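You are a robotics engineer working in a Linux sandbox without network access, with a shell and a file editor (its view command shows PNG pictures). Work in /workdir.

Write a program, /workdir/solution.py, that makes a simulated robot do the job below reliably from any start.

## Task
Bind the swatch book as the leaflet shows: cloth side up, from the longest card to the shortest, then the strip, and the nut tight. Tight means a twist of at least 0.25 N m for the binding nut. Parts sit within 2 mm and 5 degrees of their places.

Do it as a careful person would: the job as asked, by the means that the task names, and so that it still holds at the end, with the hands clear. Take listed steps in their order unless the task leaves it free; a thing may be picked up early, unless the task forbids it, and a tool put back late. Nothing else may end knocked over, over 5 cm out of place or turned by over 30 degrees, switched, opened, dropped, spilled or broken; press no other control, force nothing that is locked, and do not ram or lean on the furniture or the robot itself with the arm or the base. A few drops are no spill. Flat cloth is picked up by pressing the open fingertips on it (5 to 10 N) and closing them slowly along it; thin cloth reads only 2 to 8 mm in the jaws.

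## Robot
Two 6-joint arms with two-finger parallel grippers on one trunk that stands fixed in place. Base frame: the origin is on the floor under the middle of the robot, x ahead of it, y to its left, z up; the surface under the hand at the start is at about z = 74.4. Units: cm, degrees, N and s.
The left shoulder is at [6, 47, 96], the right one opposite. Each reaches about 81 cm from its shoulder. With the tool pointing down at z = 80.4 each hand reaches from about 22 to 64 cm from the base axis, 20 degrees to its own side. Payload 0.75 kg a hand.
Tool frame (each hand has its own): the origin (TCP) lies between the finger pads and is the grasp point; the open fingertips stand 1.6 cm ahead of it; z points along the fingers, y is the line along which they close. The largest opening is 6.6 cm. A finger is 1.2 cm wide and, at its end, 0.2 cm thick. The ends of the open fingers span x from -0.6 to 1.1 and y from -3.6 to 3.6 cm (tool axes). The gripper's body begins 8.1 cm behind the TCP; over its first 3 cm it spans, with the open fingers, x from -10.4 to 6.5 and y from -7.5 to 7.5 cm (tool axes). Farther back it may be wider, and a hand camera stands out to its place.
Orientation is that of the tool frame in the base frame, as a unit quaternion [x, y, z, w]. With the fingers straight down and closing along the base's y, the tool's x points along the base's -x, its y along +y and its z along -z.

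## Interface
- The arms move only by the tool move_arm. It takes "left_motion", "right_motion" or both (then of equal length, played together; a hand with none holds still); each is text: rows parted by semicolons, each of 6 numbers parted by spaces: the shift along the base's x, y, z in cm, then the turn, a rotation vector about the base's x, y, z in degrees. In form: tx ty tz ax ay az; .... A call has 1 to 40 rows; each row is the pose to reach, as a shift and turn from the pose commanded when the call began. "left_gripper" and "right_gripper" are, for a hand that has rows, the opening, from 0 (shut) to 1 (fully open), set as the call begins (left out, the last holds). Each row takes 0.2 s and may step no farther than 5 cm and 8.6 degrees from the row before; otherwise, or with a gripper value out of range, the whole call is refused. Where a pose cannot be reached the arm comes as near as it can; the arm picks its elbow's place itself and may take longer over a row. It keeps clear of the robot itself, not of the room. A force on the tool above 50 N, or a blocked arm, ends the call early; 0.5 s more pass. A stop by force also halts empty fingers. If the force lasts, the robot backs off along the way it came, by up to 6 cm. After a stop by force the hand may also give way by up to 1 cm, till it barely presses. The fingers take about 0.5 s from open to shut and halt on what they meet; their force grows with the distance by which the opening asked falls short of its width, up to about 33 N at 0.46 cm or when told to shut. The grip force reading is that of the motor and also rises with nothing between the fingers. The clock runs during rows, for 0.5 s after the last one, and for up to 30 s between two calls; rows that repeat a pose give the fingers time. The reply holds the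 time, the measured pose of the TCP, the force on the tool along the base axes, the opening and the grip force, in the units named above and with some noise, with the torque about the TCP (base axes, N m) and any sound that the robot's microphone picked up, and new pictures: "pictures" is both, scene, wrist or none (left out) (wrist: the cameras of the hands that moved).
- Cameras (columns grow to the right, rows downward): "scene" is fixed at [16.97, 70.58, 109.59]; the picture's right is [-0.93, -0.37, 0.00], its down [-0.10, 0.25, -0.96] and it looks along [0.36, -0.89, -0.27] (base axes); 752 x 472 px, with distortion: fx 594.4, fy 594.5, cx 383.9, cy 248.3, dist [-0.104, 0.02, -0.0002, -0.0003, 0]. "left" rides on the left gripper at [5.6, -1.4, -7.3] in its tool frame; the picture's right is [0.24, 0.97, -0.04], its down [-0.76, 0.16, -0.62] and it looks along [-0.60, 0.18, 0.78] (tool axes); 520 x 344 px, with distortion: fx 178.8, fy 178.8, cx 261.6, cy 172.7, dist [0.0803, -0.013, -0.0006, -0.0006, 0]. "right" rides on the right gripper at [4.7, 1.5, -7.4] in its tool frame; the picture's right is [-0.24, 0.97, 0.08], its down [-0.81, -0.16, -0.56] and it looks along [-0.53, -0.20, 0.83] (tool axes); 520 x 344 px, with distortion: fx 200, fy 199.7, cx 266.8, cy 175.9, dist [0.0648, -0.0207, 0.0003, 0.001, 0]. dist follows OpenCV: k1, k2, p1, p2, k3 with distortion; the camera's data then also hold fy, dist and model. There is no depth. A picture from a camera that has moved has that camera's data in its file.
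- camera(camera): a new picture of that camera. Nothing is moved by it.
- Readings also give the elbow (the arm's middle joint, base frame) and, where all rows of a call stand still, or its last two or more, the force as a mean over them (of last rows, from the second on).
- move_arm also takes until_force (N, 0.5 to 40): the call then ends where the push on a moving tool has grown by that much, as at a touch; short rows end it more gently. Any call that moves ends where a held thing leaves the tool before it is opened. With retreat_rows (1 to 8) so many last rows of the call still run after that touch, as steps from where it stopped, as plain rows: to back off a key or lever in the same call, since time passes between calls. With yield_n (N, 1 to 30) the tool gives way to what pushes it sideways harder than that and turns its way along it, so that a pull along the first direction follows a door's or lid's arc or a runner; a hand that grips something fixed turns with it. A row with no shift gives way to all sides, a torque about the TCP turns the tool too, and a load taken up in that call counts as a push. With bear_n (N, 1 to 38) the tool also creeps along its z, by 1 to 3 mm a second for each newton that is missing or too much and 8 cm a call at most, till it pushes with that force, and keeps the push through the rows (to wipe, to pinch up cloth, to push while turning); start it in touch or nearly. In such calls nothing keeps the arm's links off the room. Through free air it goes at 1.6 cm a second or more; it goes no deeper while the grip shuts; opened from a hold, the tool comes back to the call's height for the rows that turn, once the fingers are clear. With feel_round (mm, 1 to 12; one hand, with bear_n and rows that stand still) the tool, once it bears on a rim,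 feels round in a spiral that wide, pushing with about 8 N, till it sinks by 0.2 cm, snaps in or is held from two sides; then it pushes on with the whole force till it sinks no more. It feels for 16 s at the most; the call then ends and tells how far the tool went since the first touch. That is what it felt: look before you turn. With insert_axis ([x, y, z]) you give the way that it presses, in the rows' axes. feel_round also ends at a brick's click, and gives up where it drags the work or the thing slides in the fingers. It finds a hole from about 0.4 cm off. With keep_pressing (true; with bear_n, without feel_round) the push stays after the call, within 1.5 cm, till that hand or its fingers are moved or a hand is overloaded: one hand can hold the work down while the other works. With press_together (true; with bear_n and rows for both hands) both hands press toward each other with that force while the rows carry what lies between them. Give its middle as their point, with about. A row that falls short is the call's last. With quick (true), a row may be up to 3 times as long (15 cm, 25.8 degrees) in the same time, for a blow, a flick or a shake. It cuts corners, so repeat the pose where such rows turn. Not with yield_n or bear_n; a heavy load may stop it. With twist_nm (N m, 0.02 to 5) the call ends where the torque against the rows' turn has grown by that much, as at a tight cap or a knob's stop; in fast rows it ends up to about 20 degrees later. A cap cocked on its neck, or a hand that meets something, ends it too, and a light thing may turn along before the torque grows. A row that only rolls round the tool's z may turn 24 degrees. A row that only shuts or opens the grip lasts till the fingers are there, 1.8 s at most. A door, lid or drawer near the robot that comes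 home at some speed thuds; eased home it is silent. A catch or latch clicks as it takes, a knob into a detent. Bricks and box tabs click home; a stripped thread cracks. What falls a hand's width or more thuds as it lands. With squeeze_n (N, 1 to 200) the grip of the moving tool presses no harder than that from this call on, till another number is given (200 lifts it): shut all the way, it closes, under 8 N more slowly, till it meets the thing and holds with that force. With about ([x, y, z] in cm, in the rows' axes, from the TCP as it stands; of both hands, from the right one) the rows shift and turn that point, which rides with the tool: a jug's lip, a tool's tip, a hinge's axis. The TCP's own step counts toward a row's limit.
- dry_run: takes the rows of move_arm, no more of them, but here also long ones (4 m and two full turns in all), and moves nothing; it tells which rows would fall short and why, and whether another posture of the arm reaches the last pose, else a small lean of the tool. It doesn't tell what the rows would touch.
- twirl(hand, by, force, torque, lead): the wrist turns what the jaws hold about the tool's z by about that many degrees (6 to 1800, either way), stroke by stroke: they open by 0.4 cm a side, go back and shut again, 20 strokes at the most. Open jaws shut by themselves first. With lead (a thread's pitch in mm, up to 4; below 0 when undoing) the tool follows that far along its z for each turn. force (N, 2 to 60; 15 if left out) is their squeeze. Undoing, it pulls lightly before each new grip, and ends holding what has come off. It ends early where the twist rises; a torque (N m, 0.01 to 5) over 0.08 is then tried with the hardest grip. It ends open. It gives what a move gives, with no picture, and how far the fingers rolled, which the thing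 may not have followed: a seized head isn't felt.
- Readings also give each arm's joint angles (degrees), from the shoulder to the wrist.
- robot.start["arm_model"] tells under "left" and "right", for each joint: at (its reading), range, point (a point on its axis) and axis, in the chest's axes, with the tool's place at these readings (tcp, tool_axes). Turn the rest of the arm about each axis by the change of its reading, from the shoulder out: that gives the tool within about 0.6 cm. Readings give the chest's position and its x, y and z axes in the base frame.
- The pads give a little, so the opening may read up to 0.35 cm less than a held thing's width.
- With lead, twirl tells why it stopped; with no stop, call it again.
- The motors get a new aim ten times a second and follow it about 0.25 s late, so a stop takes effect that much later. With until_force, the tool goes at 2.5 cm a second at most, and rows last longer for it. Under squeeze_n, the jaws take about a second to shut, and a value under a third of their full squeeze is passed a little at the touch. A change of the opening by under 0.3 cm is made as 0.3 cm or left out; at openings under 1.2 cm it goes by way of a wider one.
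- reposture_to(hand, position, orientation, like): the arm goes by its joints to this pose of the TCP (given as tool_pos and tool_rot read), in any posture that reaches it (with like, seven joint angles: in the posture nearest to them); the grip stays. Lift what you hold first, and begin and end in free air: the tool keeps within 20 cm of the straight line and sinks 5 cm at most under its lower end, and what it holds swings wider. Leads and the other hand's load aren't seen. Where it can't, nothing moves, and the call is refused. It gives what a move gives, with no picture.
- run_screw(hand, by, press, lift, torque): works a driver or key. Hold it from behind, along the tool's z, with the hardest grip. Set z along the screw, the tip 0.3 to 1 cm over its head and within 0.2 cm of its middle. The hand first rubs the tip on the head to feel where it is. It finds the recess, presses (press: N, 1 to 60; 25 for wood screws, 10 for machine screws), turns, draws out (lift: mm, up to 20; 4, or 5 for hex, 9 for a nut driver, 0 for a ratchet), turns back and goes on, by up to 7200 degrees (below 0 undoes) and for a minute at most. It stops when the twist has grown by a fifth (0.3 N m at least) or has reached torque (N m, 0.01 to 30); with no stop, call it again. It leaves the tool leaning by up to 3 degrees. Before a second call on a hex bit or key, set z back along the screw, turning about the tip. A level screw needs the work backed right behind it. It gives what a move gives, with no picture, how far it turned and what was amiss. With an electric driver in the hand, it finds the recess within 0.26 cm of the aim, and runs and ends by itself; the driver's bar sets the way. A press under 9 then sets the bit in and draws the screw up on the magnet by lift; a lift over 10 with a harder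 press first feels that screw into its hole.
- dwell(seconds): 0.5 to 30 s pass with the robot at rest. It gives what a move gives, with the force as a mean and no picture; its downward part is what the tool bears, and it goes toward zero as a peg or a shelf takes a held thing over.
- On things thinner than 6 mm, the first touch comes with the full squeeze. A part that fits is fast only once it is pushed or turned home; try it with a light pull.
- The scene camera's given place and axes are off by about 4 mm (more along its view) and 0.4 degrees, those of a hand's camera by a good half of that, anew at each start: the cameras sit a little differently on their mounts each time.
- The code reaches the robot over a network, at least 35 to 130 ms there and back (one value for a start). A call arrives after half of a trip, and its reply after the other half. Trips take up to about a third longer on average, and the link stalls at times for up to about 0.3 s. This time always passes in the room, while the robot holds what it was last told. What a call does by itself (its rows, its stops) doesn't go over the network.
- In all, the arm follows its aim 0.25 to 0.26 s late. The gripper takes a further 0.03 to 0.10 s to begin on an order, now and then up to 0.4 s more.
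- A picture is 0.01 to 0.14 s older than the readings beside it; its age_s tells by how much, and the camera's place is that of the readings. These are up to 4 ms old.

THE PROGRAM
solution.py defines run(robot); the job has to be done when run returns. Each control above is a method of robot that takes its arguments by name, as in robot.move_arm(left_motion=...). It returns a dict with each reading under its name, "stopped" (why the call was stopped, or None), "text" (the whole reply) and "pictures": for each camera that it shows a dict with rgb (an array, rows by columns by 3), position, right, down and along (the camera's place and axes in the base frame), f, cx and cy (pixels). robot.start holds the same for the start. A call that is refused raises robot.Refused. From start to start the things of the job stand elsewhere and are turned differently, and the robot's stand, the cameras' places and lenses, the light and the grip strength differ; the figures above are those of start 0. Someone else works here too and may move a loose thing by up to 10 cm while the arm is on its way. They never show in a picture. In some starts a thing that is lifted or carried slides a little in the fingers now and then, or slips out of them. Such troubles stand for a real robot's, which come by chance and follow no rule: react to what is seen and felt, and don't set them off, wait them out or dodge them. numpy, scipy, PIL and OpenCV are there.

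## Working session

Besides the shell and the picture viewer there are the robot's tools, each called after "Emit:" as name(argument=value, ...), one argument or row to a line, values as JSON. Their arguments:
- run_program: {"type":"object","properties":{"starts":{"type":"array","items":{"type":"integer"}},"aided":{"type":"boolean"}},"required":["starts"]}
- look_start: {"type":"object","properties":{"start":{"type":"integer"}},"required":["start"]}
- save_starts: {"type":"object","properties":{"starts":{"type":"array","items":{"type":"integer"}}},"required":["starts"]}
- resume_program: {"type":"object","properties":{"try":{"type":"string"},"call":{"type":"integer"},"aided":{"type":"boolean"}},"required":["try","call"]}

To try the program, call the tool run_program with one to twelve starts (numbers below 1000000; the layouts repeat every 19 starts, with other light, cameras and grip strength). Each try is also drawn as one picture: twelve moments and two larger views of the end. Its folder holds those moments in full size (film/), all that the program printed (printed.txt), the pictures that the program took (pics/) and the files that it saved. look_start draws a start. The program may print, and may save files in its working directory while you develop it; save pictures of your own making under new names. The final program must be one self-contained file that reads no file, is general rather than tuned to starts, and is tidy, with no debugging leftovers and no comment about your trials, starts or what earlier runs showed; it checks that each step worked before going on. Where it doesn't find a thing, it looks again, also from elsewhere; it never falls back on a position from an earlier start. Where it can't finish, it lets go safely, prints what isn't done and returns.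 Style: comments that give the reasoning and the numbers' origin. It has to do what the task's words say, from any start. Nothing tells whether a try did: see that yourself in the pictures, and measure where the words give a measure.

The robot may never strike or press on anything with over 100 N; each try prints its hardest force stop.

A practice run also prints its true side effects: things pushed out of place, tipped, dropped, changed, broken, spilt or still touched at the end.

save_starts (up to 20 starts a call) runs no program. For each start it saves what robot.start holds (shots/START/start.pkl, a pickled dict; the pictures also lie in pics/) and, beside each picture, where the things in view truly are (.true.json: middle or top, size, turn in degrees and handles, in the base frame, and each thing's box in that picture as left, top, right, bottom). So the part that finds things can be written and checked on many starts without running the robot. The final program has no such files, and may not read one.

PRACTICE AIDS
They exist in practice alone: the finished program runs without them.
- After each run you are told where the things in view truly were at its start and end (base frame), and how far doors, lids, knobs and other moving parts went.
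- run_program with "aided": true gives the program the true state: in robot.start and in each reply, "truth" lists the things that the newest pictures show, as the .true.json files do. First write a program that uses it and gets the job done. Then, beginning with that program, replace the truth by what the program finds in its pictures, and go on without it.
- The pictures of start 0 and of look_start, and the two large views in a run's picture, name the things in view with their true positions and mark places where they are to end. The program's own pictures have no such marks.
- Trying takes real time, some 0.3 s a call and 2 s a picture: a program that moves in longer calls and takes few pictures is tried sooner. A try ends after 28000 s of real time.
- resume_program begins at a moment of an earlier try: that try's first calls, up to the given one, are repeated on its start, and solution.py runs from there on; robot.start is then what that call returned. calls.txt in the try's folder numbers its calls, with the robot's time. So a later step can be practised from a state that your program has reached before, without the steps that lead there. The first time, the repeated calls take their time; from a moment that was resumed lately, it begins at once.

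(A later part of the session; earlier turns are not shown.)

```bash
cd /workdir && cat src/p5.py
```

```text
# ---------------------------------------------------------------------------------------------------------------------
# Finding the parts. Brightness is compared by its logarithm, so that the thresholds are ratios and hold in any light.

def unevenness(colours):
    return cv2.morphologyEx(np.log(colours + 15), cv2.MORPH_GRADIENT, np.ones((3, 3))).max(-1)


def balance_colours(arm, views, z):
    """Scale a camera's channels so that the table, most of what is plain in its view, is a standard grey."""
    points = grid((36, -50), (62, 50), z, 1)  # the outer part of the reach, past the table's near edge
    samples = [v.colours(points)[v.sees(points) & (unevenness(v.colours(points)) < .06)] for v in views]
    arm.balance = TABLE_GREY / np.median(np.concatenate(samples), 0)
    for view in views:
        view.smooth *= arm.balance


def consensus(views, points, measure=View.colours, best=5):
    """The median of a measure over those views that see each point best; zero where none sees it."""
    values = np.array([measure(v, points) for v in views])
    detail = np.array([v.sees(points) * (v.eye[2] - points[..., 2]) / norm(v.eye - points) ** 2 for v in views])
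    used = (detail > 0) & (detail >= np.sort(detail, 0)[-best:][0])
    ranked = np.sort(np.where(used[..., None], values, np.inf), 0)
    middle = np.take_along_axis(ranked, used.sum(0)[None, ..., None] // 2, 0)[0]
    return np.where(np.isfinite(middle), middle, 0)


def brassiness(colours):
    """Near 0.5 for brass, 0 for what is grey, and low for what is red or dark."""
    red, green, blue = np.moveaxis(colours, -1, 0)
    return (np.minimum(red, green) - blue) / (red + 25)


def blur(image, sigma):
    return cv2.GaussianBlur(image.astype(np.float32), (0, 0), sigma)


def shifted(image, offset):
    return np.roll(image, -np.round(offset).astype(int), (0, 1))


def peaks(score, radius, least):
    """The cells of a map's local maxima, the highest first."""
    top = (score >= cv2.dilate(score, np.ones((2 * radius + 1,) * 2))) & (score > least)
    return sorted(zip(*np.nonzero(top)), key=lambda cell: -score[cell])


def nearest_views(views, point, count=6):
    return sorted((v for v in views if v.sees(point)), key=lambda v: norm(v.eye - point))[:count]


def find_back(views, z):
    """The back is a dark rectangle with a brighter table on all four sides and brass posts at one end."""
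    points = grid(MAP_LOW, MAP_HIGH, z, 2)
    light = blur(np.log(consensus(views, points).max(-1) + 20), 1)
    rim = rectangle(-BACK_LENGTH / 2, BACK_LENGTH / 2, BACK_HALF, ANY)[::5]
    yaws, scores = np.arange(0, 180, 6) * DEG, []
    for yaw in yaws:
        # Probes 1.2 cm inside and outside the rim allow for the kit's scale and the steps of the turn.
        probes = [apply(at(yaw=yaw), rim[:, :3] + d * rim[:, 6:9]) for d in (-1.2, 1.2)]
        inner, outer = ([shifted(light, 2 * p[:2]) for p in ring] for ring in probes)
        scores.append(np.percentile(outer, 20, 0) - np.percentile(inner, 90, 0))
    found = []
    for cell in peaks(np.max(scores, 0), 8, .15)[:4]:
        ends = [at(*points[cell], yaws[np.argmax(scores, 0)[cell]] + turn) @ at(BACK_LENGTH / 2 - BACK_HEAD)
                for turn in (0, np.pi)]
        for T in ends:
            back = Part('back', 1., T)
            for radii in ((14, 10, 6, 4), (3, 2, 2)):
                back.T, growth, share = fit(back.T, back.edges, views, [1, 1, 1, 1e-4, 1e-4, .1, .05], radii)
                back.scale *= 1 + growth
            posts = apply(back.T, [[0, y * back.scale, h] for y, _ in HOLES for h in (.5, 1, 1.5, 2)])
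            brass = np.mean([brassiness(v.colours(posts)).mean() for v in nearest_views(views, posts[0])] or [0])
            if share > .6 and brass > .07 and abs(back.scale - 1) < .2:
                found.append((brass, back))
    print('back', [(round(float(b), 2), round(p.scale, 3)) for b, p in found])  #DBG
    return max(found, key=lambda f: f[0])[1] if found else None


def whiteness(colours):
    return np.log(colours[..., 1:].mean(-1) + 15)


def sightings(view, z, scale):
    """Likely parts in one picture, as (score, kind, pose on the level z).

    A hole is darker than the whole of a ring round it. Cards and strip show three in a row, the nut one in brass.
    """
    image, valid, points = view.from_above(z, 1.9)
    grey = blur(whiteness(image), .1 * MAP_RES)
    ring = circle([0, 0, 0], .62 * MAP_RES, ANY, 16)[:, :2]  # clear of the hole, and well within the part
    spots = (np.min([shifted(grey, p) for p in ring], 0) - grey) * valid
    wide, row, turn = cv2.dilate(spots, np.ones((3, 3))), np.zeros_like(spots), np.zeros_like(spots)
    for yaw in np.arange(0, 180, 4) * DEG:
        step = at(yaw=yaw)[:2, 1] * HOLES[1][0] * scale * MAP_RES
        three = (np.min([spots, shifted(wide, step), shifted(wide, -step)], 0)
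                 + .03 * (spots + shifted(spots, step) + shifted(spots, -step)))
        turn[three > row] = yaw
        row = np.maximum(row, three)
    brass = brassiness(image)
    nut = 2 * spots * np.clip(np.sort([shifted(brass, 1.2 * p) for p in ring], 0)[4], 0, .4)
    return ([(row[c], 'plate', at(*points[c], turn[c])) for c in peaks(row, MAP_RES, .06)]
            + [(nut[c], 'nut', at(*points[c])) for c in peaks(nut, MAP_RES, .2)])


def all_sightings(views, z, scale):
    """The sightings of all views, best first, as (kind, pose, eye)."""
    found = [(*sighting, view.eye) for view in views for sighting in sightings(view, z, scale)]
    return [sighting[1:] for sighting in sorted(found, key=lambda s: -s[0])]


def on_ray(P, T, eye):
    """Whether a pose P lies on the line of sight to T, within a hole's width."""
    return norm(np.cross(P[:3, 3] - eye, unit(T[:3, 3] - eye))) < .6


def along_ray(part, T, eye, views):
    """Slide a sighting along its ray, from the table to the post's height, to where other views see its holes too."""
    holes = [0] if part.kind == 'nut' else [y * part.scale for y, _ in HOLES]
    ray = (eye - T[:3, 3]) / (eye[2] - T[2, 3])
    poses = [at(*ray * dz) @ T for dz in np.arange(-2.2, 3.5, .15)]
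    probes = np.array([[[x, y + v, 0] for x, v in ((0, 0), (.6, 0), (-.6, 0), (0, .6), (0, -.6))] for y in holes])
    points = np.array([apply(P, probes) for P in poses])
    score = 0
    for view in views:
        grey = whiteness(view.colours(points))
        score = score + (np.clip(grey[..., 1:].min(2) - grey[..., 0], 0, 1) * view.sees(points[..., 0, :])).sum(1)
    return poses[np.argmax(score)]


def contrast(views, points, step):
    """How much the colour differs between the two sides of each point."""
    def measure(view, points):
        return norm(np.log((15 + view.colours(points + step)) / (15 + view.colours(points - step))))[..., None]
    return consensus(views, points, measure, 3)[..., 0]


def length_scores(T, scale, views):
    """For each card length: the contrast at its tail and along its sides, against that within its cloth."""
    x = np.arange(CLOTH - .7, HEAD - max(CARD_LENGTHS) - .5, -.1)
    points = apply(T, scale * np.array([[[u, y, 0] for y in np.linspace(-HALF, HALF, 9)] for u in x]))
    across = np.median(contrast(views, points[:, 1:-1], .2 * T[:3, 0]), 1) + .04
    sides = contrast(views, points[:, [0, -1]], .3 * T[:3, 1]) + .04
    return np.array([np.log(across[np.abs(x - tail - RIM) < .45].max() / across[x > tail + 1].max())
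                     + np.log(np.percentile(sides[x > tail], 30, 0)).mean() for tail in HEAD - np.array(CARD_LENGTHS)])


def is_white(T, views):
    """Whether the face round a row of holes is a card's white head. The strip has the same outline, but is brown."""
    red, _, blue = np.median(consensus(views, apply(T, [[x, y, 0] for x in (-.7, .7) for y in (-1, 1)])), 0)
    return blue > .86 * red and blue > .5 * TABLE_GREY


def identify(kind, T, eye, scale, views):
    """What a sighting may be, as a list of (merit, part). A card may point either way from its holes."""
    part, near = Part('nut' if kind == 'nut' else 'strip', scale, T), nearest_views(views, T[:3, 3])
    part.T = along_ray(part, T, eye, near)
    spread = [.3, .3, .3, .03, .03, .1, 1e-5]
    options = [(0, part)]
    if kind == 'plate' and is_white(part.T, near):
        options = []
        for turn in (0, np.pi):
            card = Part('card', scale, part.T @ at(yaw=turn), min(CARD_LENGTHS))
            T = level(fit(card.T, card.edges, near, spread, (4, 3, 2))[0])
            scores = length_scores(T, scale, views)
            options.append((scores.max() / 10, Part('card', scale, T, CARD_LENGTHS[scores.argmax()])))
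    found = []
    for score, part in options:
        T, _, share = fit(part.T, part.edges, near, spread, (4, 3, 2, 2))
        part.T = squared(T)
        part.share = share  #DBG
        if share + score > .5:
            found.append((share + score, part))
    return found


def find_parts(views, z, scale):
    """The loose parts in these views, by name. Each name and each place goes to its best claimant."""
    found, parts = [], {}
    for kind, T, eye in all_sightings(views, z, scale):
        if not any(on_ray(part.T, T, eye) and merit > .7 for merit, part in found):
            found += identify(kind, T, eye, scale, views)
    for merit, part in sorted(found, key=lambda f: -f[0]):
        if part.name not in parts and all(norm(part.T[:3, 3] - p.T[:3, 3]) > 2.2 * scale for p in parts.values()):
            parts[part.name] = part
            part.merit = merit  #DBG
    return parts


def colour_of(part, T, views):
    """The colour of a part toward its tail."""
    spots = [[x * part.tail, y * part.half, 0] for x in (.5, .7) for y in (-.3, .3)]
    return np.median(consensus(views, apply(T, spots)), 0)


def unlikeness(colours, colour):
    """0 for the same colour, about 1 for clearly another. Shadows change the brightness, so the hue counts more."""
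    ratio = np.log((colours + 20) / (colour + 20))
    return 2 * norm(ratio - .7 * ratio.mean(-1, keepdims=True))


def is_itself(part, T, views):
    """Whether what fits a part's edges at a pose is not some other part with the same head."""
    if part.kind == 'card':
        return (is_white(T, views) and unlikeness(colour_of(part, T, views), part.colour) < 1.2
                and CARD_LENGTHS[length_scores(T, part.scale, views).argmax()] == part.length)
    return part.kind != 'strip' or not is_white(T, views)


def doubt(nut, T, views):
    """What to take off a nut's share of edges, since its outline is much the same on either face.

    An upright nut's top is plain: from the hole outward its light varies by 0.05, but by up to 0.25 over a collar.
    """
    if fallen(T):
        return .1
    spokes = apply(T, np.linspace(.55, .95, 7)[:, None, None] * circle([0, 0, 0], nut.scale, ANY)[:, :3])
    changes = [np.percentile(np.ptp(np.log(view.colours(spokes)[..., 0] + 15), axis=0), 70) for view in views]
    return min(np.median(changes), .25) - .05


def faces(nut, T):
    """The poses of a nut about the same middle as T: upright, on its top, and on its rim in twelve directions."""
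    middle, yaw = at(z=NUT_MIDDLE * nut.scale), np.arctan2(T[1, 2], T[0, 2])
    return [at(*(T @ inv(middle))[:3, 3], yaw + turn * DEG) @ pitch(tilt * DEG) @ middle
            for turn, tilt in [(0, 0), (0, 180)] + [(turn, 90) for turn in range(0, 360, 30)]]


def best_match(part, guesses, views, taken, least):
    """The best fit of a part from these poses, with at least this share of edges and not at a taken place, or None."""
    fits = []
    for T in guesses:
        near = nearest_views(views, T[:3, 3], 4)
        if len(near) > 1:
            if fallen(T):  # a nut's knurls and shadow offer many false edges
                T, share = refit(part, T, near, [.2, .2, .1, .03, .03, .1])
            else:
                T, _, share = fit(T, part.edges, near, [.3, .3, .3, .1, .1, .1, 1e-5], (8, 5, 3, 2, 2))
            fits.append((T, share - (doubt(part, T, near[:3]) if part.kind == 'nut' else 0)))
    for T, share in sorted(fits, key=lambda f: -f[1]):
        part.share = share  #DBG
        if share > least and all(norm((T - P)[:3, 3]) > 1 for P in taken) and is_itself(part, T, views):
            return squared(T)
    return None


def sighted_poses(part, seen, views, taken):
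    """The poses that sightings leave open for a part that was dropped or moved. It may lie askew on something."""
    sighted = []
    for kind, T, eye in seen:
        if (kind == 'nut') == (part.kind == 'nut') and not any(on_ray(P, T, eye) for P in sighted + taken):
            sighted.append(along_ray(part, T, eye, nearest_views(views, T[:3, 3])))
    if part.kind == 'nut':
        return [P for T in sighted[:20] for P in faces(part, T)]
    turns = (0, np.pi) if part.kind == 'card' else (0,)
    tilts = [(0, 0), (0, .15), (0, -.15), (0, .3), (0, -.3), (.25, 0), (-.25, 0)]
    return [T @ at(yaw=turn) @ pose(turn=(*tilt, 0)) for T in sighted[:20] for turn in turns for tilt in tilts]


def rolled_poses(nut, views, z):
    """On its rim the nut shows no hole. It may be at the few spots that are brassier than the table z round them."""
    points = grid(MAP_LOW, MAP_HIGH, z + nut.half, 2)
    brass = blur(brassiness(consensus(views, points)), 1)
    around = np.percentile([shifted(brass, 2 * p) for p in circle([0, 0, 0], 2 * nut.half, ANY)[:, :2]], 70, 0)
    return [T for cell in peaks(brass - around, 4, .1)[:5] for T in faces(nut, at(*points[cell]) @ at(z=NUT_MIDDLE))]


def find_book(book, views, z):
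    """The pose of the back with whatever layers are on it, or None. They are known by the row of their colours."""
    if not book.layers:
        found = find_back(views, z)
        return found.T if found else None
    points, parts = grid(MAP_LOW, MAP_HIGH, z, 2), [book] + book.layers
    unlike = [np.minimum(unlikeness(consensus(views, points + [0, 0, part.height]), part.colour), 1) for part in parts]
    marks = np.array([[x, y, 0] for x in np.arange(book.tail + .6, book.head) for y in (-2, 0, 2)])
    tops = np.max([i * (part.gap(marks, np.eye(4)) < 0) for i, part in enumerate(parts)], 0)
    yaws = np.arange(0, 360, 5) * DEG
    scores = 1 - np.array([np.mean([shifted(unlike[top], 2 * p[:2]) for top, p in zip(tops, turned)], 0)
                           for turned in (apply(at(yaw=yaw), marks) for yaw in yaws)])
    fits = [(None, FOUND)]
    # Things are moved by up to 10 cm, and a turn may carry the post as far again.
    for cell in peaks(scores.max(0) * (norm(points - book.T[:3, 3]) < 20), 3, .2)[:5]:
        near = nearest_views(views, points[cell], 4)
        if near:
            fits.append(refit(book, at(*points[cell], yaws[scores.argmax(0)[cell]]), near, LYING))
            print('  book %.2f %.2f' % (scores.max(0)[cell], fits[-1][1]), six(fits[-1][0]))  #DBG
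    return max(fits, key=lambda f: f[1])[0]
```

```bash
cd /workdir && cat src/p6.py
```

```text
# ---------------------------------------------------------------------------------------------------------------------
# Planning. Costs are on the scale of Arm.strain, where 3 is a pose at the very end of the reach.

REGRASP = 4  # laying a part down and taking it anew is a little worse than such a pose
UNREACHABLE = 60  # a pose more than 1 cm beyond the reach
NUT_LEANS = np.arange(-40, 41, 10)  # degrees; at 40 the hand's body is still 1 cm over the table


def distances(mask):
    """For each cell of a map with 2 cells per cm, the distance to the nearest cell outside the mask."""
    return cv2.distanceTransform(mask.astype(np.uint8), cv2.DIST_L2, 5) / 2


class Table:
    """Maps, 2 cells per cm, of the room on the table and of how high things may stand."""

    def __init__(self, views, back, loose):
        self.z = back.T[2, 3] - back.thick
        self.points = grid(MAP_LOW, MAP_HIGH, self.z, 2)
        self.gaps = np.full(self.points.shape[:2], np.inf)  # to where any loose part lies or lay
        self.update(views, back, loose)

    def update(self, views, back, loose):
        def measure(view, points):
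            colours = view.colours(points)
            return np.dstack([unevenness(colours), np.ptp(np.log(colours + 15), axis=-1), colours.mean(-1)])

        x = self.points[:, 0, 0]
        gaps = self.gaps = np.min([self.gaps] + [part.gap(self.points) for part in loose], 0)
        edge, tint, light = np.moveaxis(consensus(views, self.points, measure), -1, 0)
        # Bare table is plain and grey, in light or shadow, and there is some under the back.
        bare = (edge < .14) & (tint < .18) & (np.abs(light / TABLE_GREY - 1) < .5)
        for part in loose:
            bare &= part.gap(self.points) > 0
        bare |= back.gap(self.points) < 1.2
        # Blank paper looks like table. The leaflets stand beyond the parts, behind their own lower edge.
        far = x > x[(gaps < 3).any(1)].max()
        bare[far] = np.minimum.accumulate(bare[far])
        # Grey floor looks like it too, so only patches with 50 square cm near the parts count.
        count, patch = cv2.connectedComponents(bare.astype(np.uint8), connectivity=4)
        bare &= (np.bincount(patch[gaps < 9], minlength=count) > 200)[patch]
        self.room = distances(bare) - distances(~bare)
        # Unknown things may rise as steeply as a leaflet. The rests are low, and before the table is nothing.
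        self.heights = np.where(gaps < 4, 2., np.minimum(3 - 2 * self.room, gaps - 2))
        self.heights[bare | ~np.maximum.accumulate(bare)] = 0

    @staticmethod
    def read(values, points):
        cell = np.clip((2 * (points[..., :2] - MAP_LOW)).round().astype(int), 0, np.subtract(values.shape, 1))
        return values[cell[..., 0], cell[..., 1]]

    def clearance(self, part, places, others):
        """The least room round a part at each of these places."""
        room = np.min([self.room] + [other.gap(self.points) - 1 for other in others], 0)
        marks = [[x, y, 0] for x in np.linspace(part.tail, part.head, 2 + int(part.length / 2.5))
                 for y in (-part.half, 0, part.half)]
        return self.read(room, apply(places, marks)).min(-1)

    def places(self, part, others):
        """Poses in which the part can lie on the table: the roomiest of each block of 3 cm, 3 cm and 3 turns."""
        step = 6 if part.kind in ('card', 'back') else 10
        shifts = grid((20, -54), (65, 54), self.z + part.thick, 1).reshape(15, 3, 36, 3, 3).swapaxes(1, 2)
        found = []
        for yaws in np.arange(0, 360, step).reshape(-1, 3):
            T = np.tile([at(yaw=yaw * DEG) for yaw in yaws], (15 * 36, 9, 1, 1, 1))
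            T[..., :3, 3] = shifts.reshape(-1, 9, 1, 3)
            T = T.reshape(-1, 27, 4, 4)
            room = self.clearance(part, T, others)
            found.append(T[np.arange(len(T)), room.argmax(1)][room.max(1) > -.6])
        return np.concatenate(found)

    def crowding(self, tools, others):
        """A cost of tool poses for how deep the hand's body would dip into what stands about, or into the platform."""
        heights = self.heights.copy()
        for back in (part for part in others if part.kind == 'back'):
            heights[back.gap(self.points) < .5] = 2
            heights[norm(self.points - back.T[:3, 3]) < 3] = back.thick + POST_HEIGHT * back.scale
        body = apply(tools, HAND)
        dip = np.maximum(self.z + self.read(heights, body) + .5 - body[..., 2], 0).max(-1)
        return 3 * dip + 30 * np.maximum((PLATFORM - body[..., ::2]).min(-1), 0).max(-1)


def grasp(part, back=0., lean=0., turn=0.):
    """The tool's pose in the part's frame: `back` behind the holes, leaning and turned.

    The back is taken by its post, above the pins, and the others by their edges. The fingertips reach `bite` past the
    middle of what they hold: with strip and nut so little that they stay off the table, also when leaning.
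    """
    if part.kind == 'back':
        height, bite = (POST_HEIGHT - .9) * part.scale, .8
    elif part.kind == 'card':
        height, bite = -part.thick / 2, .55
    elif part.kind == 'nut':
        height, bite = -NUT_MIDDLE * part.scale, .55 - .5 * abs(np.sin(lean))
    else:
        height, bite = -part.thick / 2, part.thick / 2 - .1 - .5 * abs(np.sin(lean))
    return at(-back, 0, height, turn) @ pitch(lean) @ FLIP @ at(-PAD / 2 if part.kind == 'nut' else -PAD, 0, bite - TIP)


def span(part, G):
    """The part's width between the fingers, and the opening to come down with."""
    if part.kind == 'back':
        return POST_WIDTH * part.scale, 1.9
    width = 2 * (part.half if abs(G[1, 1]) > .7 else part.head)
    return width, min(width + 1.3, OPENING)


def fingertips(tool, opening):
    """The outer corners of both fingertips."""
    return apply(tool, [[x, side * (opening / 2 + .3), TIP] for x in (-.25, .8) for side in (1, -1)])


def tightness(room):
    """A cost of having less than 2 cm of room. The maps draw things up to 0.6 cm too large, so that much may lack."""
    return np.where(room > -.6, np.maximum(2 - room, 0) ** 2, np.inf)


class Routes:
    """All ways to bring a part somewhere, directly or by laying it on the table and taking it anew.

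    Costs are arrays by (place, arm, grasp).
    """

    def __init__(self, part, others, arms, table):
        self.part, self.arms, self.table = part, arms, table
        backs = np.linspace(.3, -part.tail - 1, int(part.length / 2.4) + 1) if part.kind == 'card' else [0]
        turns = {'card': (0, 180), 'strip': (0, 90, 180, 270), 'nut': range(0, 360, 30),
                 'back': (0, 60, 90, 120, 180, 240, 270, 300)}[part.kind]
        leans = {'back': np.arange(-42, 43, 7), 'nut': NUT_LEANS}.get(part.kind, np.arange(-36, 37, 6))
        back, lean, turn = np.reshape(np.meshgrid(backs, leans, turns), (3, -1))
        self.grasps = np.array([grasp(part, *g) for g in zip(back, lean * DEG, turn * DEG)])
        own = (lean / 20) ** 2  # an upright grasp is the surest
        # On the bare table a leaning finger gets only a corner on a card's edge.
        flat = (lean / 5) ** 2 * (part.kind == 'card')
        # A card is threaded held at its holes, with the camera ahead of it. The nut is put on upright.
        barred = {'card': (back > 1) | (turn > 0), 'nut': lean}.get(part.kind, 0)
        # From a leaning hand the book is seen at a glancing angle, or not at all.
        self.final = np.where(barred, np.inf, (lean / 12) ** 2 * (part.kind != 'back'))
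        self.first = self.effort(part.T[None], others)[0] + own + self.jostle(others)
        if part.T[2, 3] < table.z + 1.2:
            self.first += flat
        self.places = table.places(part, [other for other in others if other.kind != 'back'])
        self.laying = self.effort(self.places, others)
        detour = norm(self.places[:, :3, 3] - part.T[:3, 3]) / 30
        self.taking = self.laying + own + flat + REGRASP + detour[:, None, None]

    def effort(self, places, others):
        costs = []
        for some in np.array_split(places, len(places) // 200 + 1):  # in batches, to spare memory
            tools = some[:, None] @ self.grasps
            crowding = self.table.crowding(tools, others)
            costs.append(np.stack([arm.strain(tools) + crowding for arm in self.arms], 1))
        return np.concatenate(costs)

    def jostle(self, others):
        """A cost of grasps whose fingers come down close to other parts, or where they were stopped before."""
        tips = np.array([fingertips(self.part.T @ G, span(self.part, G)[1]) for G in self.grasps])
        gaps = [other.gap(tips) for other in others] + [norm(tips - point) - .6 for point in self.part.snags]
        return 3 * np.clip(.6 - np.array(gaps), 0, 1.5).max(-1).sum(0)

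    def best(self, ending, others):
        """The cheapest route, given the costs of ending by (goal, arm, grasp).

        Returns its cost and its first leg: the arm, the grasp, and the place on the table or else the goal's number.
        """
        room = tightness(self.table.clearance(self.part, self.places, others))
        # Work backward from the end, through up to two stops.
        ahead = direct = ending.min(0) + self.final
        for _ in range(2):
            via = self.laying + (room + (self.taking + ahead).min((1, 2)))[:, None, None]
            ahead = np.minimum(direct, via.min(0))
        a, g = np.unravel_index((self.first + ahead).argmin(), ahead.shape)
        place = self.places[via[:, a, g].argmin()] if ahead[a, g] < direct[a, g] else None
        return (self.first + ahead)[a, g], self.arms[a], self.grasps[g], place, ending[:, a, g].argmin()


def righting(nut, others, arms, table):
    """Plan a quarter turn for a nut that lies on its top or its rim. Arrays are by the grasp's (lean, turn).

    Taken with the hand leaning 40 degrees one way and laid down leaning the other way, it tips onto the next face.
    Where the hand can't lean so far, it first brings the nut to where it can.
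    Returns the arm, the grasp, the tool's upright pose at the new place, and the nut's pose there.
    """
    upright = copy.copy(nut)
    upright.T = faces(nut, nut.T)[0]
    routes = Routes(upright, others, arms, table)
    tools = routes.grasps.reshape(len(NUT_LEANS), -1, 4, 4)
    grasps = inv(nut.T) @ upright.T @ tools
    laid = tools[::-1] @ inv(grasps)
    quarters = tilt_of(laid) / (90 * DEG)
    face = quarters.round().astype(int)
    # The fingers must close on the wheel's rim, and the nut must be let go nearly flat on a face.
    ahead = np.where((np.abs(grasps[..., 2, 1]) < .25) & (np.abs(quarters - face) < .2), 3 * REGRASP * quarters, np.inf)
    # It may roll, so it gets twice the usual room. The hand sweeps wide, so it stays near the low rests.
    room = (tightness(table.clearance(nut, routes.places, others) / 2)
            + table.read(table.gaps, routes.places[:, :3, 3]) / 2)
    places = routes.taking.reshape(-1, len(arms), *face.shape).max(2) + room[:, None, None]
    costs = routes.first.reshape(-1, *face.shape) + places.min(0)[:, None] + ahead
    a, lean, turn = np.unravel_index(costs.argmin(), costs.shape)
    middles = np.array([THICK['nut'] - NUT_MIDDLE, NUT_RADIUS, NUT_MIDDLE]) * nut.scale  # over the table, by face
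    place = at(z=middles[face[lean, turn]] - middles[0]) @ routes.places[places[:, a, turn].argmin()]
    print('righting %.1f' % costs.min(), arms[a].name, lean, turn, '%.2f' % quarters[lean, turn], six(place))  #DBG
    return arms[a], grasps[lean, turn], place @ tools[len(tools) // 2, turn], place @ laid[lean, turn]


def seats(part, back):
    """The part's poses at the tip of the post, in the back's frame."""
    count = {'card': 1, 'strip': 2, 'nut': 12}[part.kind]
    return np.array([at(0, 0, POST_HEIGHT * back.scale + part.thick, 2 * np.pi * i / count) for i in range(count)])


def holds(back, places, helper, turner, table):
    """Poses of the shut fingertips on the tail of the longest card, and their costs by (place, pose).

    The hand leans away from the nut. It stands a little to that side of the tail which the nut's turning draws away.
    """
    options = np.array([at(-14.5 * back.scale, .3 - 1.5 * np.sin(yaw), THICK['card'], yaw) @ pitch(-lean * DEG)
                        @ at(yaw=turn) @ FLIP @ at(-PAD, 0, -TIP)
                        for yaw in np.arange(-105, 106, 15) * DEG for lean in (15, 25, 33) for turn in (0, np.pi)])
    tools = places[:, None] @ options
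    # Seen from above, the two forearms stay 20 cm apart where they can; 15 is what wrists and hands need.
    shares = np.array([[.7], [.85], [1]])
    mine = helper.shoulder + shares * helper.wrist(tools)[:, :, None]
    other = turner.shoulder + shares * (places[:, None, None, :3, 3] - turner.shoulder)
    apart = norm((mine[:, :, None] - other[:, :, :, None])[..., :2]).min((2, 3))
    sweep = norm(apply(options, HAND)[..., :2]).min(1) - RAIL
    room = np.minimum(apart / 2 - 8, sweep - 1.3)
    return options, helper.strain(tools) + table.crowding(tools, []) + tightness(room) + .2 * np.maximum(5 - room, 0)


def upright_strain(arm, places):
    return arm.strain(places[:, None] @ np.array([at(z=3, yaw=yaw) @ FLIP for yaw in (0, np.pi)])).min(1)


def screwing_cost(back, places, turner, helper, table):
    """Costs of tightening the nut at these places of the book."""
    cramp = 3 * np.maximum(PLATFORM[0] + RAIL - places[:, 0, 3], 0)
    return upright_strain(turner, places) + cramp + holds(back, places, helper, turner, table)[1].min(1)


def ending_costs(routes, back):
    """Costs of bringing a part onto the post, by (seat, arm, grasp)."""
    return routes.effort(back.T @ at(z=back.stack - POST_HEIGHT * back.scale) @ seats(routes.part, back), [])


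def work_place(back, loose, arms, table):
    """Where the back should lie so that the whole job costs least."""
    own = Routes(back, loose, arms, table)
    routes = [Routes(part, [other for other in loose if other is not part], arms, table) for part in loose]
    places = np.r_[back.T[None], own.places]
    either = np.max([upright_strain(arm, places) for arm in arms], 0)
    fixed = (np.minimum(screwing_cost(back, places, *arms, table), screwing_cost(back, places, *arms[::-1], table))
             + np.r_[0, tightness(table.clearance(back, own.places, loose))])
    # Planning all routes is slow, so it is done only for the present place and the 30 that promise most.
    totals = {}
    for k in {0, *np.argsort(fixed + np.minimum(either, 4))[:30]}:
        moved = Part('back', back.scale, places[k])
        costs = [r.best(ending_costs(r, moved), [moved] + loose[i + 1:])[0] for i, r in enumerate(routes)]
        totals[k] = sum(costs) + fixed[k] + (k and own.best(own.effort(places[k][None], []), loose)[0] + REGRASP)
    return places[min(totals, key=totals.get)]
```

```bash
cd /workdir && sed -n 1,330p src/p7.py
```

```text
# ---------------------------------------------------------------------------------------------------------------------
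# The job

# Poses (x, y, z, turn, lean) from which the left hand sees its half of the reach; the right hand's are mirrored. The
# last three are lower and turned, which tells the errors of the wrist's joints apart.
SURVEY = ((26, 36, 96, 0, 0), (40, 38, 96, 0, 0), (49, 26, 96, 0, 12), (46, 10, 95, -15, 15), (36, 0, 94, 0, 0),
          (24, 10, 94, 0, 0), (38, 14, 88, 60, 15), (36, 18, 88, -80, -15), (40, 20, 89, -160, 0))
SQUEEZE = 20  # enough to carry the longest card level by its head
# Twists of the nut: clear of the torque's noise of 0.04; what the task asks for; and that with half as much to spare.
SNUG, TIGHT, FIRM = .12, .25, .38
LONG, SHORT = 120 * DEG, 30 * DEG  # strokes for a loose nut and for a snug one
HOLD_FORCE = 14  # FIRM needs 2.6 N of friction at the tail: a push of 9 N with poor pads, and 5 N lost in the joints


class Job:
    def __init__(self, robot):
        self.robot = robot
        self.arms = [Arm(robot, name) for name in ('right', 'left')]
        self.arm = self.arms[0]  # the one at work
        self.back, self.table = None, None
        self.loose = {}  # the parts not yet on the book, by name
        self.undone = ORDER + ['tightening']
        # Of the nut: whether its last stroke met a twist, the torques while it ran freely, and the twists after that.
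        self.snug, self.frictions, self.twists = False, [], []

    # Moving about

    @staticmethod
    def parked(arm):
        return at(24, 34 * arm.side, 96) @ DOWN

    def rise(self, arm, height=8):
        """Bring the fingertips to a height over the table. At 8 cm a sagging card still clears the post."""
        gap = self.table.z + height + TIP - arm.tool[2, 3] if self.table else 0
        if gap > 1:
            arm.move(at(z=gap) @ arm.tool, step=1.5)

    def travel(self, arm, goal, height=8, **options):
        """Go over everything on the table to a pose."""
        self.rise(arm, height)
        gap = max(self.table.z + height + TIP - goal[2, 3], 0)
        arm.swing(at(z=gap) @ goal, **options)
        if gap:
            arm.move(goal)

    def park(self, arm):
        if norm((arm.tool - self.parked(arm))[:3, 3]) > 3:
            self.rise(arm)
            arm.swing(self.parked(arm))

    def use(self, arm):
        """One arm works at a time; the other waits aside."""
        self.park(self.other(arm))
        self.arm = arm

    def other(self, arm):
        return self.arms[arm is self.arms[0]]

    # Looking

    def survey(self, shift=0.):
        """Pictures of the whole table. A shift gives other points of view."""
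        views = []
        for arm in self.arms:
            self.use(arm)
            self.rise(arm)
            for x, y, z, yaw, lean in SURVEY:
                arm.move(at(x + shift, (y - shift) * arm.side, z, yaw * arm.side * DEG) @ pitch(-lean * DEG) @ DOWN,
                         opening=OPENING)
                views.append(arm.look())
        return views

    def set_up(self):
        """Calibrate the arms on the scene itself, then find the parts and the room on the table."""
        views = [View(arm, self.robot.start['pictures'][arm.name]) for arm in self.arms]
        for arm in self.arms:
            arm.reposture(self.parked(arm))
        views += self.survey()
        for arm in self.arms:
            find_fingers(arm, [v for v in views if v.arm is arm])
        # Most features are on the cards and their rests, so that is the median height.
        z = np.median(calibrate(self.arms, views, match_views(views, TABLE_GUESS + REST))[:, 2])
        for arm in self.arms:
            balance_colours(arm, [v for v in views if v.arm is arm], z - REST - THICK['card'])
        for shift in (0, 3, -3):
            views += self.survey(shift) if shift else []
            self.back = find_back(views, z - REST)
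            found = find_parts(views, z, self.back.scale) if self.back else {}
            if len(found) == len(ORDER):
                self.loose = {name: found[name] for name in ORDER}
                self.table = Table(views, self.back, self.others(self.back))
                for part in self.others(None):
                    part.colour = colour_of(part, part.T, views)
                return
        raise Hopeless('not all parts were found')

    def others(self, part):
        return [other for other in [self.back, *self.loose.values()] if other is not part]

    def track(self, part, view):
        """Bring a lying part's pose up to date, unless it is hidden. One picture tells little about its height."""
        if part is self.back:
            part.T = at(z=self.table.z + part.thick - part.T[2, 3]) @ part.T
        if view.sees(apply(part.T, part.edges(apply(inv(part.T), view.eye))[:, :3])).mean() < .12:
            print('  hidden', part.name)  #DBG
            return
        T, share = refit(part, part.T, [view], LYING)
        print('  track', part.name, six(inv(part.T) @ T)[[0, 1, 2, 5]], '%.2f' % share)  #DBG
        # What is found far from a loose part's place may be its neighbour, if their rest was moved.
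        if share < FOUND or part is not self.back and norm((T - part.T)[:3, 3]) > 1.2:
            snap(part.name + ' lost', view, [part])  #DBG
            raise Lost(part)
        part.T = squared(T)

    def in_hand(self, part):
        """Measure how the part sits in the fingers. Returns the view, with what the part hides ruled out."""
        view = self.arm.look()
        # Between the pads it can slide along x and z and swing about y. The nut is too small to show a tilt.
        spread = [.2, .1, .2, .002, .002, 1e-4] if part.kind == 'nut' else [.3, .1, .2, .02, .1, .03]
        T, share = refit(part, view.tool @ part.held, [view], spread, view.tool @ at(PAD, 0, 1))
        print('  hand', six(inv(view.tool @ part.held) @ T), '%.2f' % share, self.arm.width)  #DBG
        if share < FOUND:
            snap(part.name + ' not in hand', view, [part])  #DBG
            raise Failed('the %s is not seen in the hand' % part.name)
        part.T, part.held = T, inv(view.tool) @ T
        view.hide(part.corners(), 4)
        return view

    def look_round(self, point):
        """Pictures of a place from four sides, as near to that as the better placed arm gets."""
        arm = min(self.arms, key=lambda a: norm(a.shoulder - point) - 6 * (a is self.arm))
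        self.use(arm)
        outward = point - arm.shoulder
        centre = at(*point[:2], self.table.z + 14, np.arctan2(outward[1], outward[0]) + 40 * DEG * arm.side)
        views = []
        for x, y in ((-7, -6), (-7, 6), (0, 5), (0, -5)):
            self.travel(arm, centre @ at(x, y) @ pitch(-12 * DEG) @ DOWN, 12, opening=OPENING)  # over the platform
            views.append(arm.look())
        return views

    def perches(self, part):
        """Poses of a part that has fallen onto the post: seated, or caught by the side pins with its tail down."""
        back = self.back
        gap = (POST_HEIGHT - CATCH if part.kind == 'nut' else PIN_HEIGHT) * back.scale - back.stack
        tilt = np.arctan(gap / part.tail) * (part.kind == 'card')
        seat = back.T @ at(z=back.stack + part.thick)
        return [seat] + [seat @ at(z=gap, yaw=yaw * DEG) @ pitch(tilt) for yaw in range(-60, 61, 10)]

    def locate(self, views):
        """Bring all poses up to date. Returns the parts that these views don't show."""
        missing, seen = self.others(None), None
        for anywhere in (False, True):
            for part in missing[:]:
                taken = [other.T for other in self.loose.values() if other not in missing]
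                if not anywhere:
                    guesses = [part.T] + (faces(part, part.T) if part.kind == 'nut' else [])
                    T = best_match(part, guesses, views, taken, .65)
                elif part is self.back:
                    T = find_book(part, views, self.table.z + part.thick)
                else:
                    seen = seen or all_sightings(views, self.table.z + REST, part.scale)
                    guesses = [part.T] + self.perches(part) + sighted_poses(part, seen, views, taken)
                    guesses += rolled_poses(part, views, self.table.z) if part.kind == 'nut' else []
                    T = best_match(part, guesses, views, taken, .5)
                if anywhere: print('search', part.name, T is not None and six(T), '%.2f' % getattr(part, 'share', 0))  #DBG
                if T is not None:
                    part.T = T
                    missing.remove(part)
                    if anywhere: snap(part.name + ' found', nearest_views(views, T[:3, 3])[0], [part])  #DBG
        return missing

    def search(self, part):
        """After a mishap, find a part and all else anew: a rest may have been moved with all that lies on it."""
        views = self.look_round(part.T[:3, 3])
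        for shift in (0, 3, -3):
            views += self.survey(shift)
            missing = self.locate(views)
            if part not in missing and self.back not in missing:
                self.table.update(views, self.back, self.others(self.back))
                return
        raise Hopeless('the %s is nowhere to be seen' % missing[0].name)

    # Handling

    def floor(self, part, points):
        """The height of what lies under a part at these points."""
        bottom = part.corners()[:, 2].min()
        tops = [bottom if bottom < self.table.z + .3 else self.table.z]
        under = [(other, other.T) for other in self.others(part)]
        under += [(layer, self.back.T @ at(z=layer.height)) for layer in self.back.layers]
        return max(tops + [T[2, 3] for other, T in under
                           if other.gap(points, T).min() < .5 and T[2, 3] < part.T[2, 3] - .2])

    def pick(self, part, G):
        """Come down on a part in steps, measuring it anew at each, and shut the fingers on it."""
        arm, (width, opening) = self.arm, span(part, G)
        self.travel(arm, at(z=6) @ part.T @ G, opening=opening)
        for height in (3, 1.9 if part is self.back else 1.4):
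            self.track(part, arm.look())
            arm.move(at(z=height) @ part.T @ G)
        self.track(part, arm.look())
        snap(part.name + ' hover', View(arm, arm.reply['pictures'][arm.name]), [part])  #DBG
        # Where a card lies flat on something, the fingertips stop just over that and then press on it lightly.
        goal = part.T @ G
        tips = fingertips(goal, width)
        lack = max(self.floor(part, tips) - tips[:, 2].min() - .15, 0) * (part.kind == 'card')
        goal = at(z=lack) @ goal
        arm.settle(at(z=.35) @ goal, (.2, .1, .2), 3)
        arm.move(goal, step=1, learn=False)
        print('  err', six(inv(goal) @ arm.tool)[:3], arm.reply[arm.name + '_force'], 'lack %.2f' % lack)  #DBG
        if arm.tool[2, 3] > goal[2, 3] + .45:  # more than the arm ever trails in free air
            part.snags += list(fingertips(goal, opening))
            raise Failed('the fingers did not get down beside the ' + part.name)
        arm.grip(0, 6, squeeze_n=SQUEEZE)
        if not width - .4 < arm.width < width + .3:  # the pads give by up to 0.35 cm
            part.snags += list(fingertips(goal, opening)[:1])
            raise Failed('the fingers missed the ' + part.name)
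        part.held = inv(arm.tool) @ part.T

    def lift(self, part):
        self.arm.move(at(z=5) @ self.arm.tool, step=1.5)
        self.in_hand(part)
        snap(part.name + ' lifted', View(self.arm, self.arm.reply['pictures'][self.arm.name]), [part])  #DBG

    def let_go(self, part):
        self.arm.grip(self.arm.width + .9)
        part.held = None
        self.arm.move(at(z=5) @ self.arm.tool, step=1.5)

    def lay(self, part, T):
        """Put a held part down on the table. Unseen in the hand, it is taken to sit as it last did."""
        arm = self.arm
        self.travel(arm, at(z=5) @ T @ inv(part.held), 12 if part is self.back else 8)  # the back's tail hangs low
        with suppress(Failed):
            self.in_hand(part)
        goal = T @ inv(part.held)
        goal = at(z=max(self.table.z - fingertips(goal, arm.width)[:, 2].min(), 0)) @ goal
        arm.move(at(z=1.5) @ goal)
        arm.move(at(z=.05) @ goal, step=.5, learn=False)
        part.T = at(*(arm.tool @ part.held - T)[:2, 3]) @ T
        self.let_go(part)

    def over_post(self, part, seat, z, x=0.):
        """The tool's pose that has the held part's underside z over the tip of the post."""
        return self.back.T @ at(x, 0, z) @ seat @ inv(part.held)

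    def above(self, part, seat):
        """How far the held part's underside is over the tip of the post."""
        return (inv(self.back.T @ seat) @ self.arm.tool @ part.held)[2, 3]

    def sight(self, part):
        """Measure the held part and the book in one picture, so that the camera's errors cancel."""
        self.track(self.back, self.in_hand(part))

    def thread(self, part, seat):
        """Peck at the post till the middle hole takes it. The soft arm bears a miss with under 10 N.

        Force readings are too coarse to feel a miss, but the height tells it. Before each peck the part is held 2 cm
        short of the post, where it doesn't hide the book's head.
        """
        arm = self.arm
        self.travel(arm, self.over_post(part, seat, 2.5, -4))
        self.sight(part)
        x, shifts = 0, cycle((0, .17, -.17))
        for _ in range(8):
            arm.move(self.over_post(part, seat, .9, -2))
            self.sight(part)
            arm.move(self.over_post(part, seat, .7, x))
            arm.settle(self.over_post(part, seat, .3, x), (.07, .07, .2), 4)
            for depth in (-.5, -.9):
                arm.move(self.over_post(part, seat, depth, x), step=.25, learn=False)
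                print('  peck', (inv(self.back.T @ seat) @ arm.tool @ part.held)[:3, 3], arm.reply[arm.name + '_force'])  #DBG
                if not -.5 < self.above(part, seat) < -.1:  # plainly on, or plainly not
                    break
            self.sight(part)
            snap(part.name + ' pecked', View(arm, arm.reply['pictures'][arm.name]), [part, self.back]); compare(self, part)  #DBG
            if self.nut_holds(part) if part.kind == 'nut' else self.on_post(part) and self.above(part, seat) < -.45:
                return
            # A miss that looks like a hit is the camera's error. It looks along the book, so try before and beyond.
            if norm(apply(inv(self.back.T), part.T[:3, 3])[:2] - (x, 0)) < .14:
                x = next(shifts)
            arm.move(at(z=.9 - self.above(part, seat)) @ arm.tool, learn=False)
        raise Failed('the %s did not go onto the post' % part.name)

    def nut_holds(self, nut):
        """Pull lightly: a nut that has caught the thread takes the book's head along."""
        arm, back, low = self.arm, self.back, self.arm.tool
        arm.move(at(z=1.2) @ low, step=.3, learn=False)
        view, rise = arm.look(), arm.tool[2, 3] - low[2, 3]
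        view.hide(nut.corners(view.tool @ nut.held), 4)
        lifted = at(*(arm.tool - low)[:3, 3]) @ back.T @ pitch(rise / back.tail)
        fits = [refit(back, T, [view], [.2, .2, .2, .004, .02, .02]) for T in (back.T, lifted)]
        T = max(fits, key=lambda f: f[1])[0]
        print('  pull %.2f' % rise, six(inv(back.T) @ T), np.array([f[1] for f in fits])); compare(self, nut)  #DBG
        if T[2, 3] - back.T[2, 3] < rise / 2:
            return False
        arm.move(at(z=-rise) @ arm.tool, step=.3, learn=False)
        return True

    def lower(self, part, seat):
        """Slide a part down the post and over the side pins, till the fingertips nearly meet the stack."""
        arm = self.arm
        overhang = max(part.thick, -fingertips(inv(part.held), arm.width)[:, 2].min())
        end = self.back.stack + overhang + .2 - seat[2, 3]
        start = self.above(part, seat)
        for z in np.linspace(start, end, int(max(start - end, 0) / .9) + 2)[1:]:
            for _ in range(4):
                arm.move(self.over_post(part, seat, z), step=.4, learn=False)
                print('  down %.2f %.2f' % (z, self.above(part, seat) - z))  #DBG
                if self.above(part, seat) < z + .4:
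                    break
                # It has come down on the side pins: ease off and line it up again.
                arm.move(self.over_post(part, seat, min(self.above(part, seat) + .3, -.5)), learn=False)
                self.sight(part)

    def on_post(self, part):
        return part is not self.back and norm((part.T - self.back.T)[:2, 3]) < .6

    def seated(self, part):
        """Whether a part is on the post and lies square on the layer under it. The nut is still to be run down."""
        off = inv(self.back.T @ at(z=self.back.stack + part.thick)) @ part.T
        turn, tilt = yaw_of(off), tilt_of(off)
        if part.kind == 'strip':
            # It fits either way round, and being narrow its tilt is measured only to some degrees.
            turn, tilt = wrap(2 * turn) / 2, tilt / 2
        print('  seat', six(off))  #DBG
        # The height may be off by the task's 2 mm and 2 mm of measuring.
        return self.on_post(part) and (part.kind == 'nut' or off[2, 3] < .4 and max(tilt, abs(turn)) < 5 * DEG)
```

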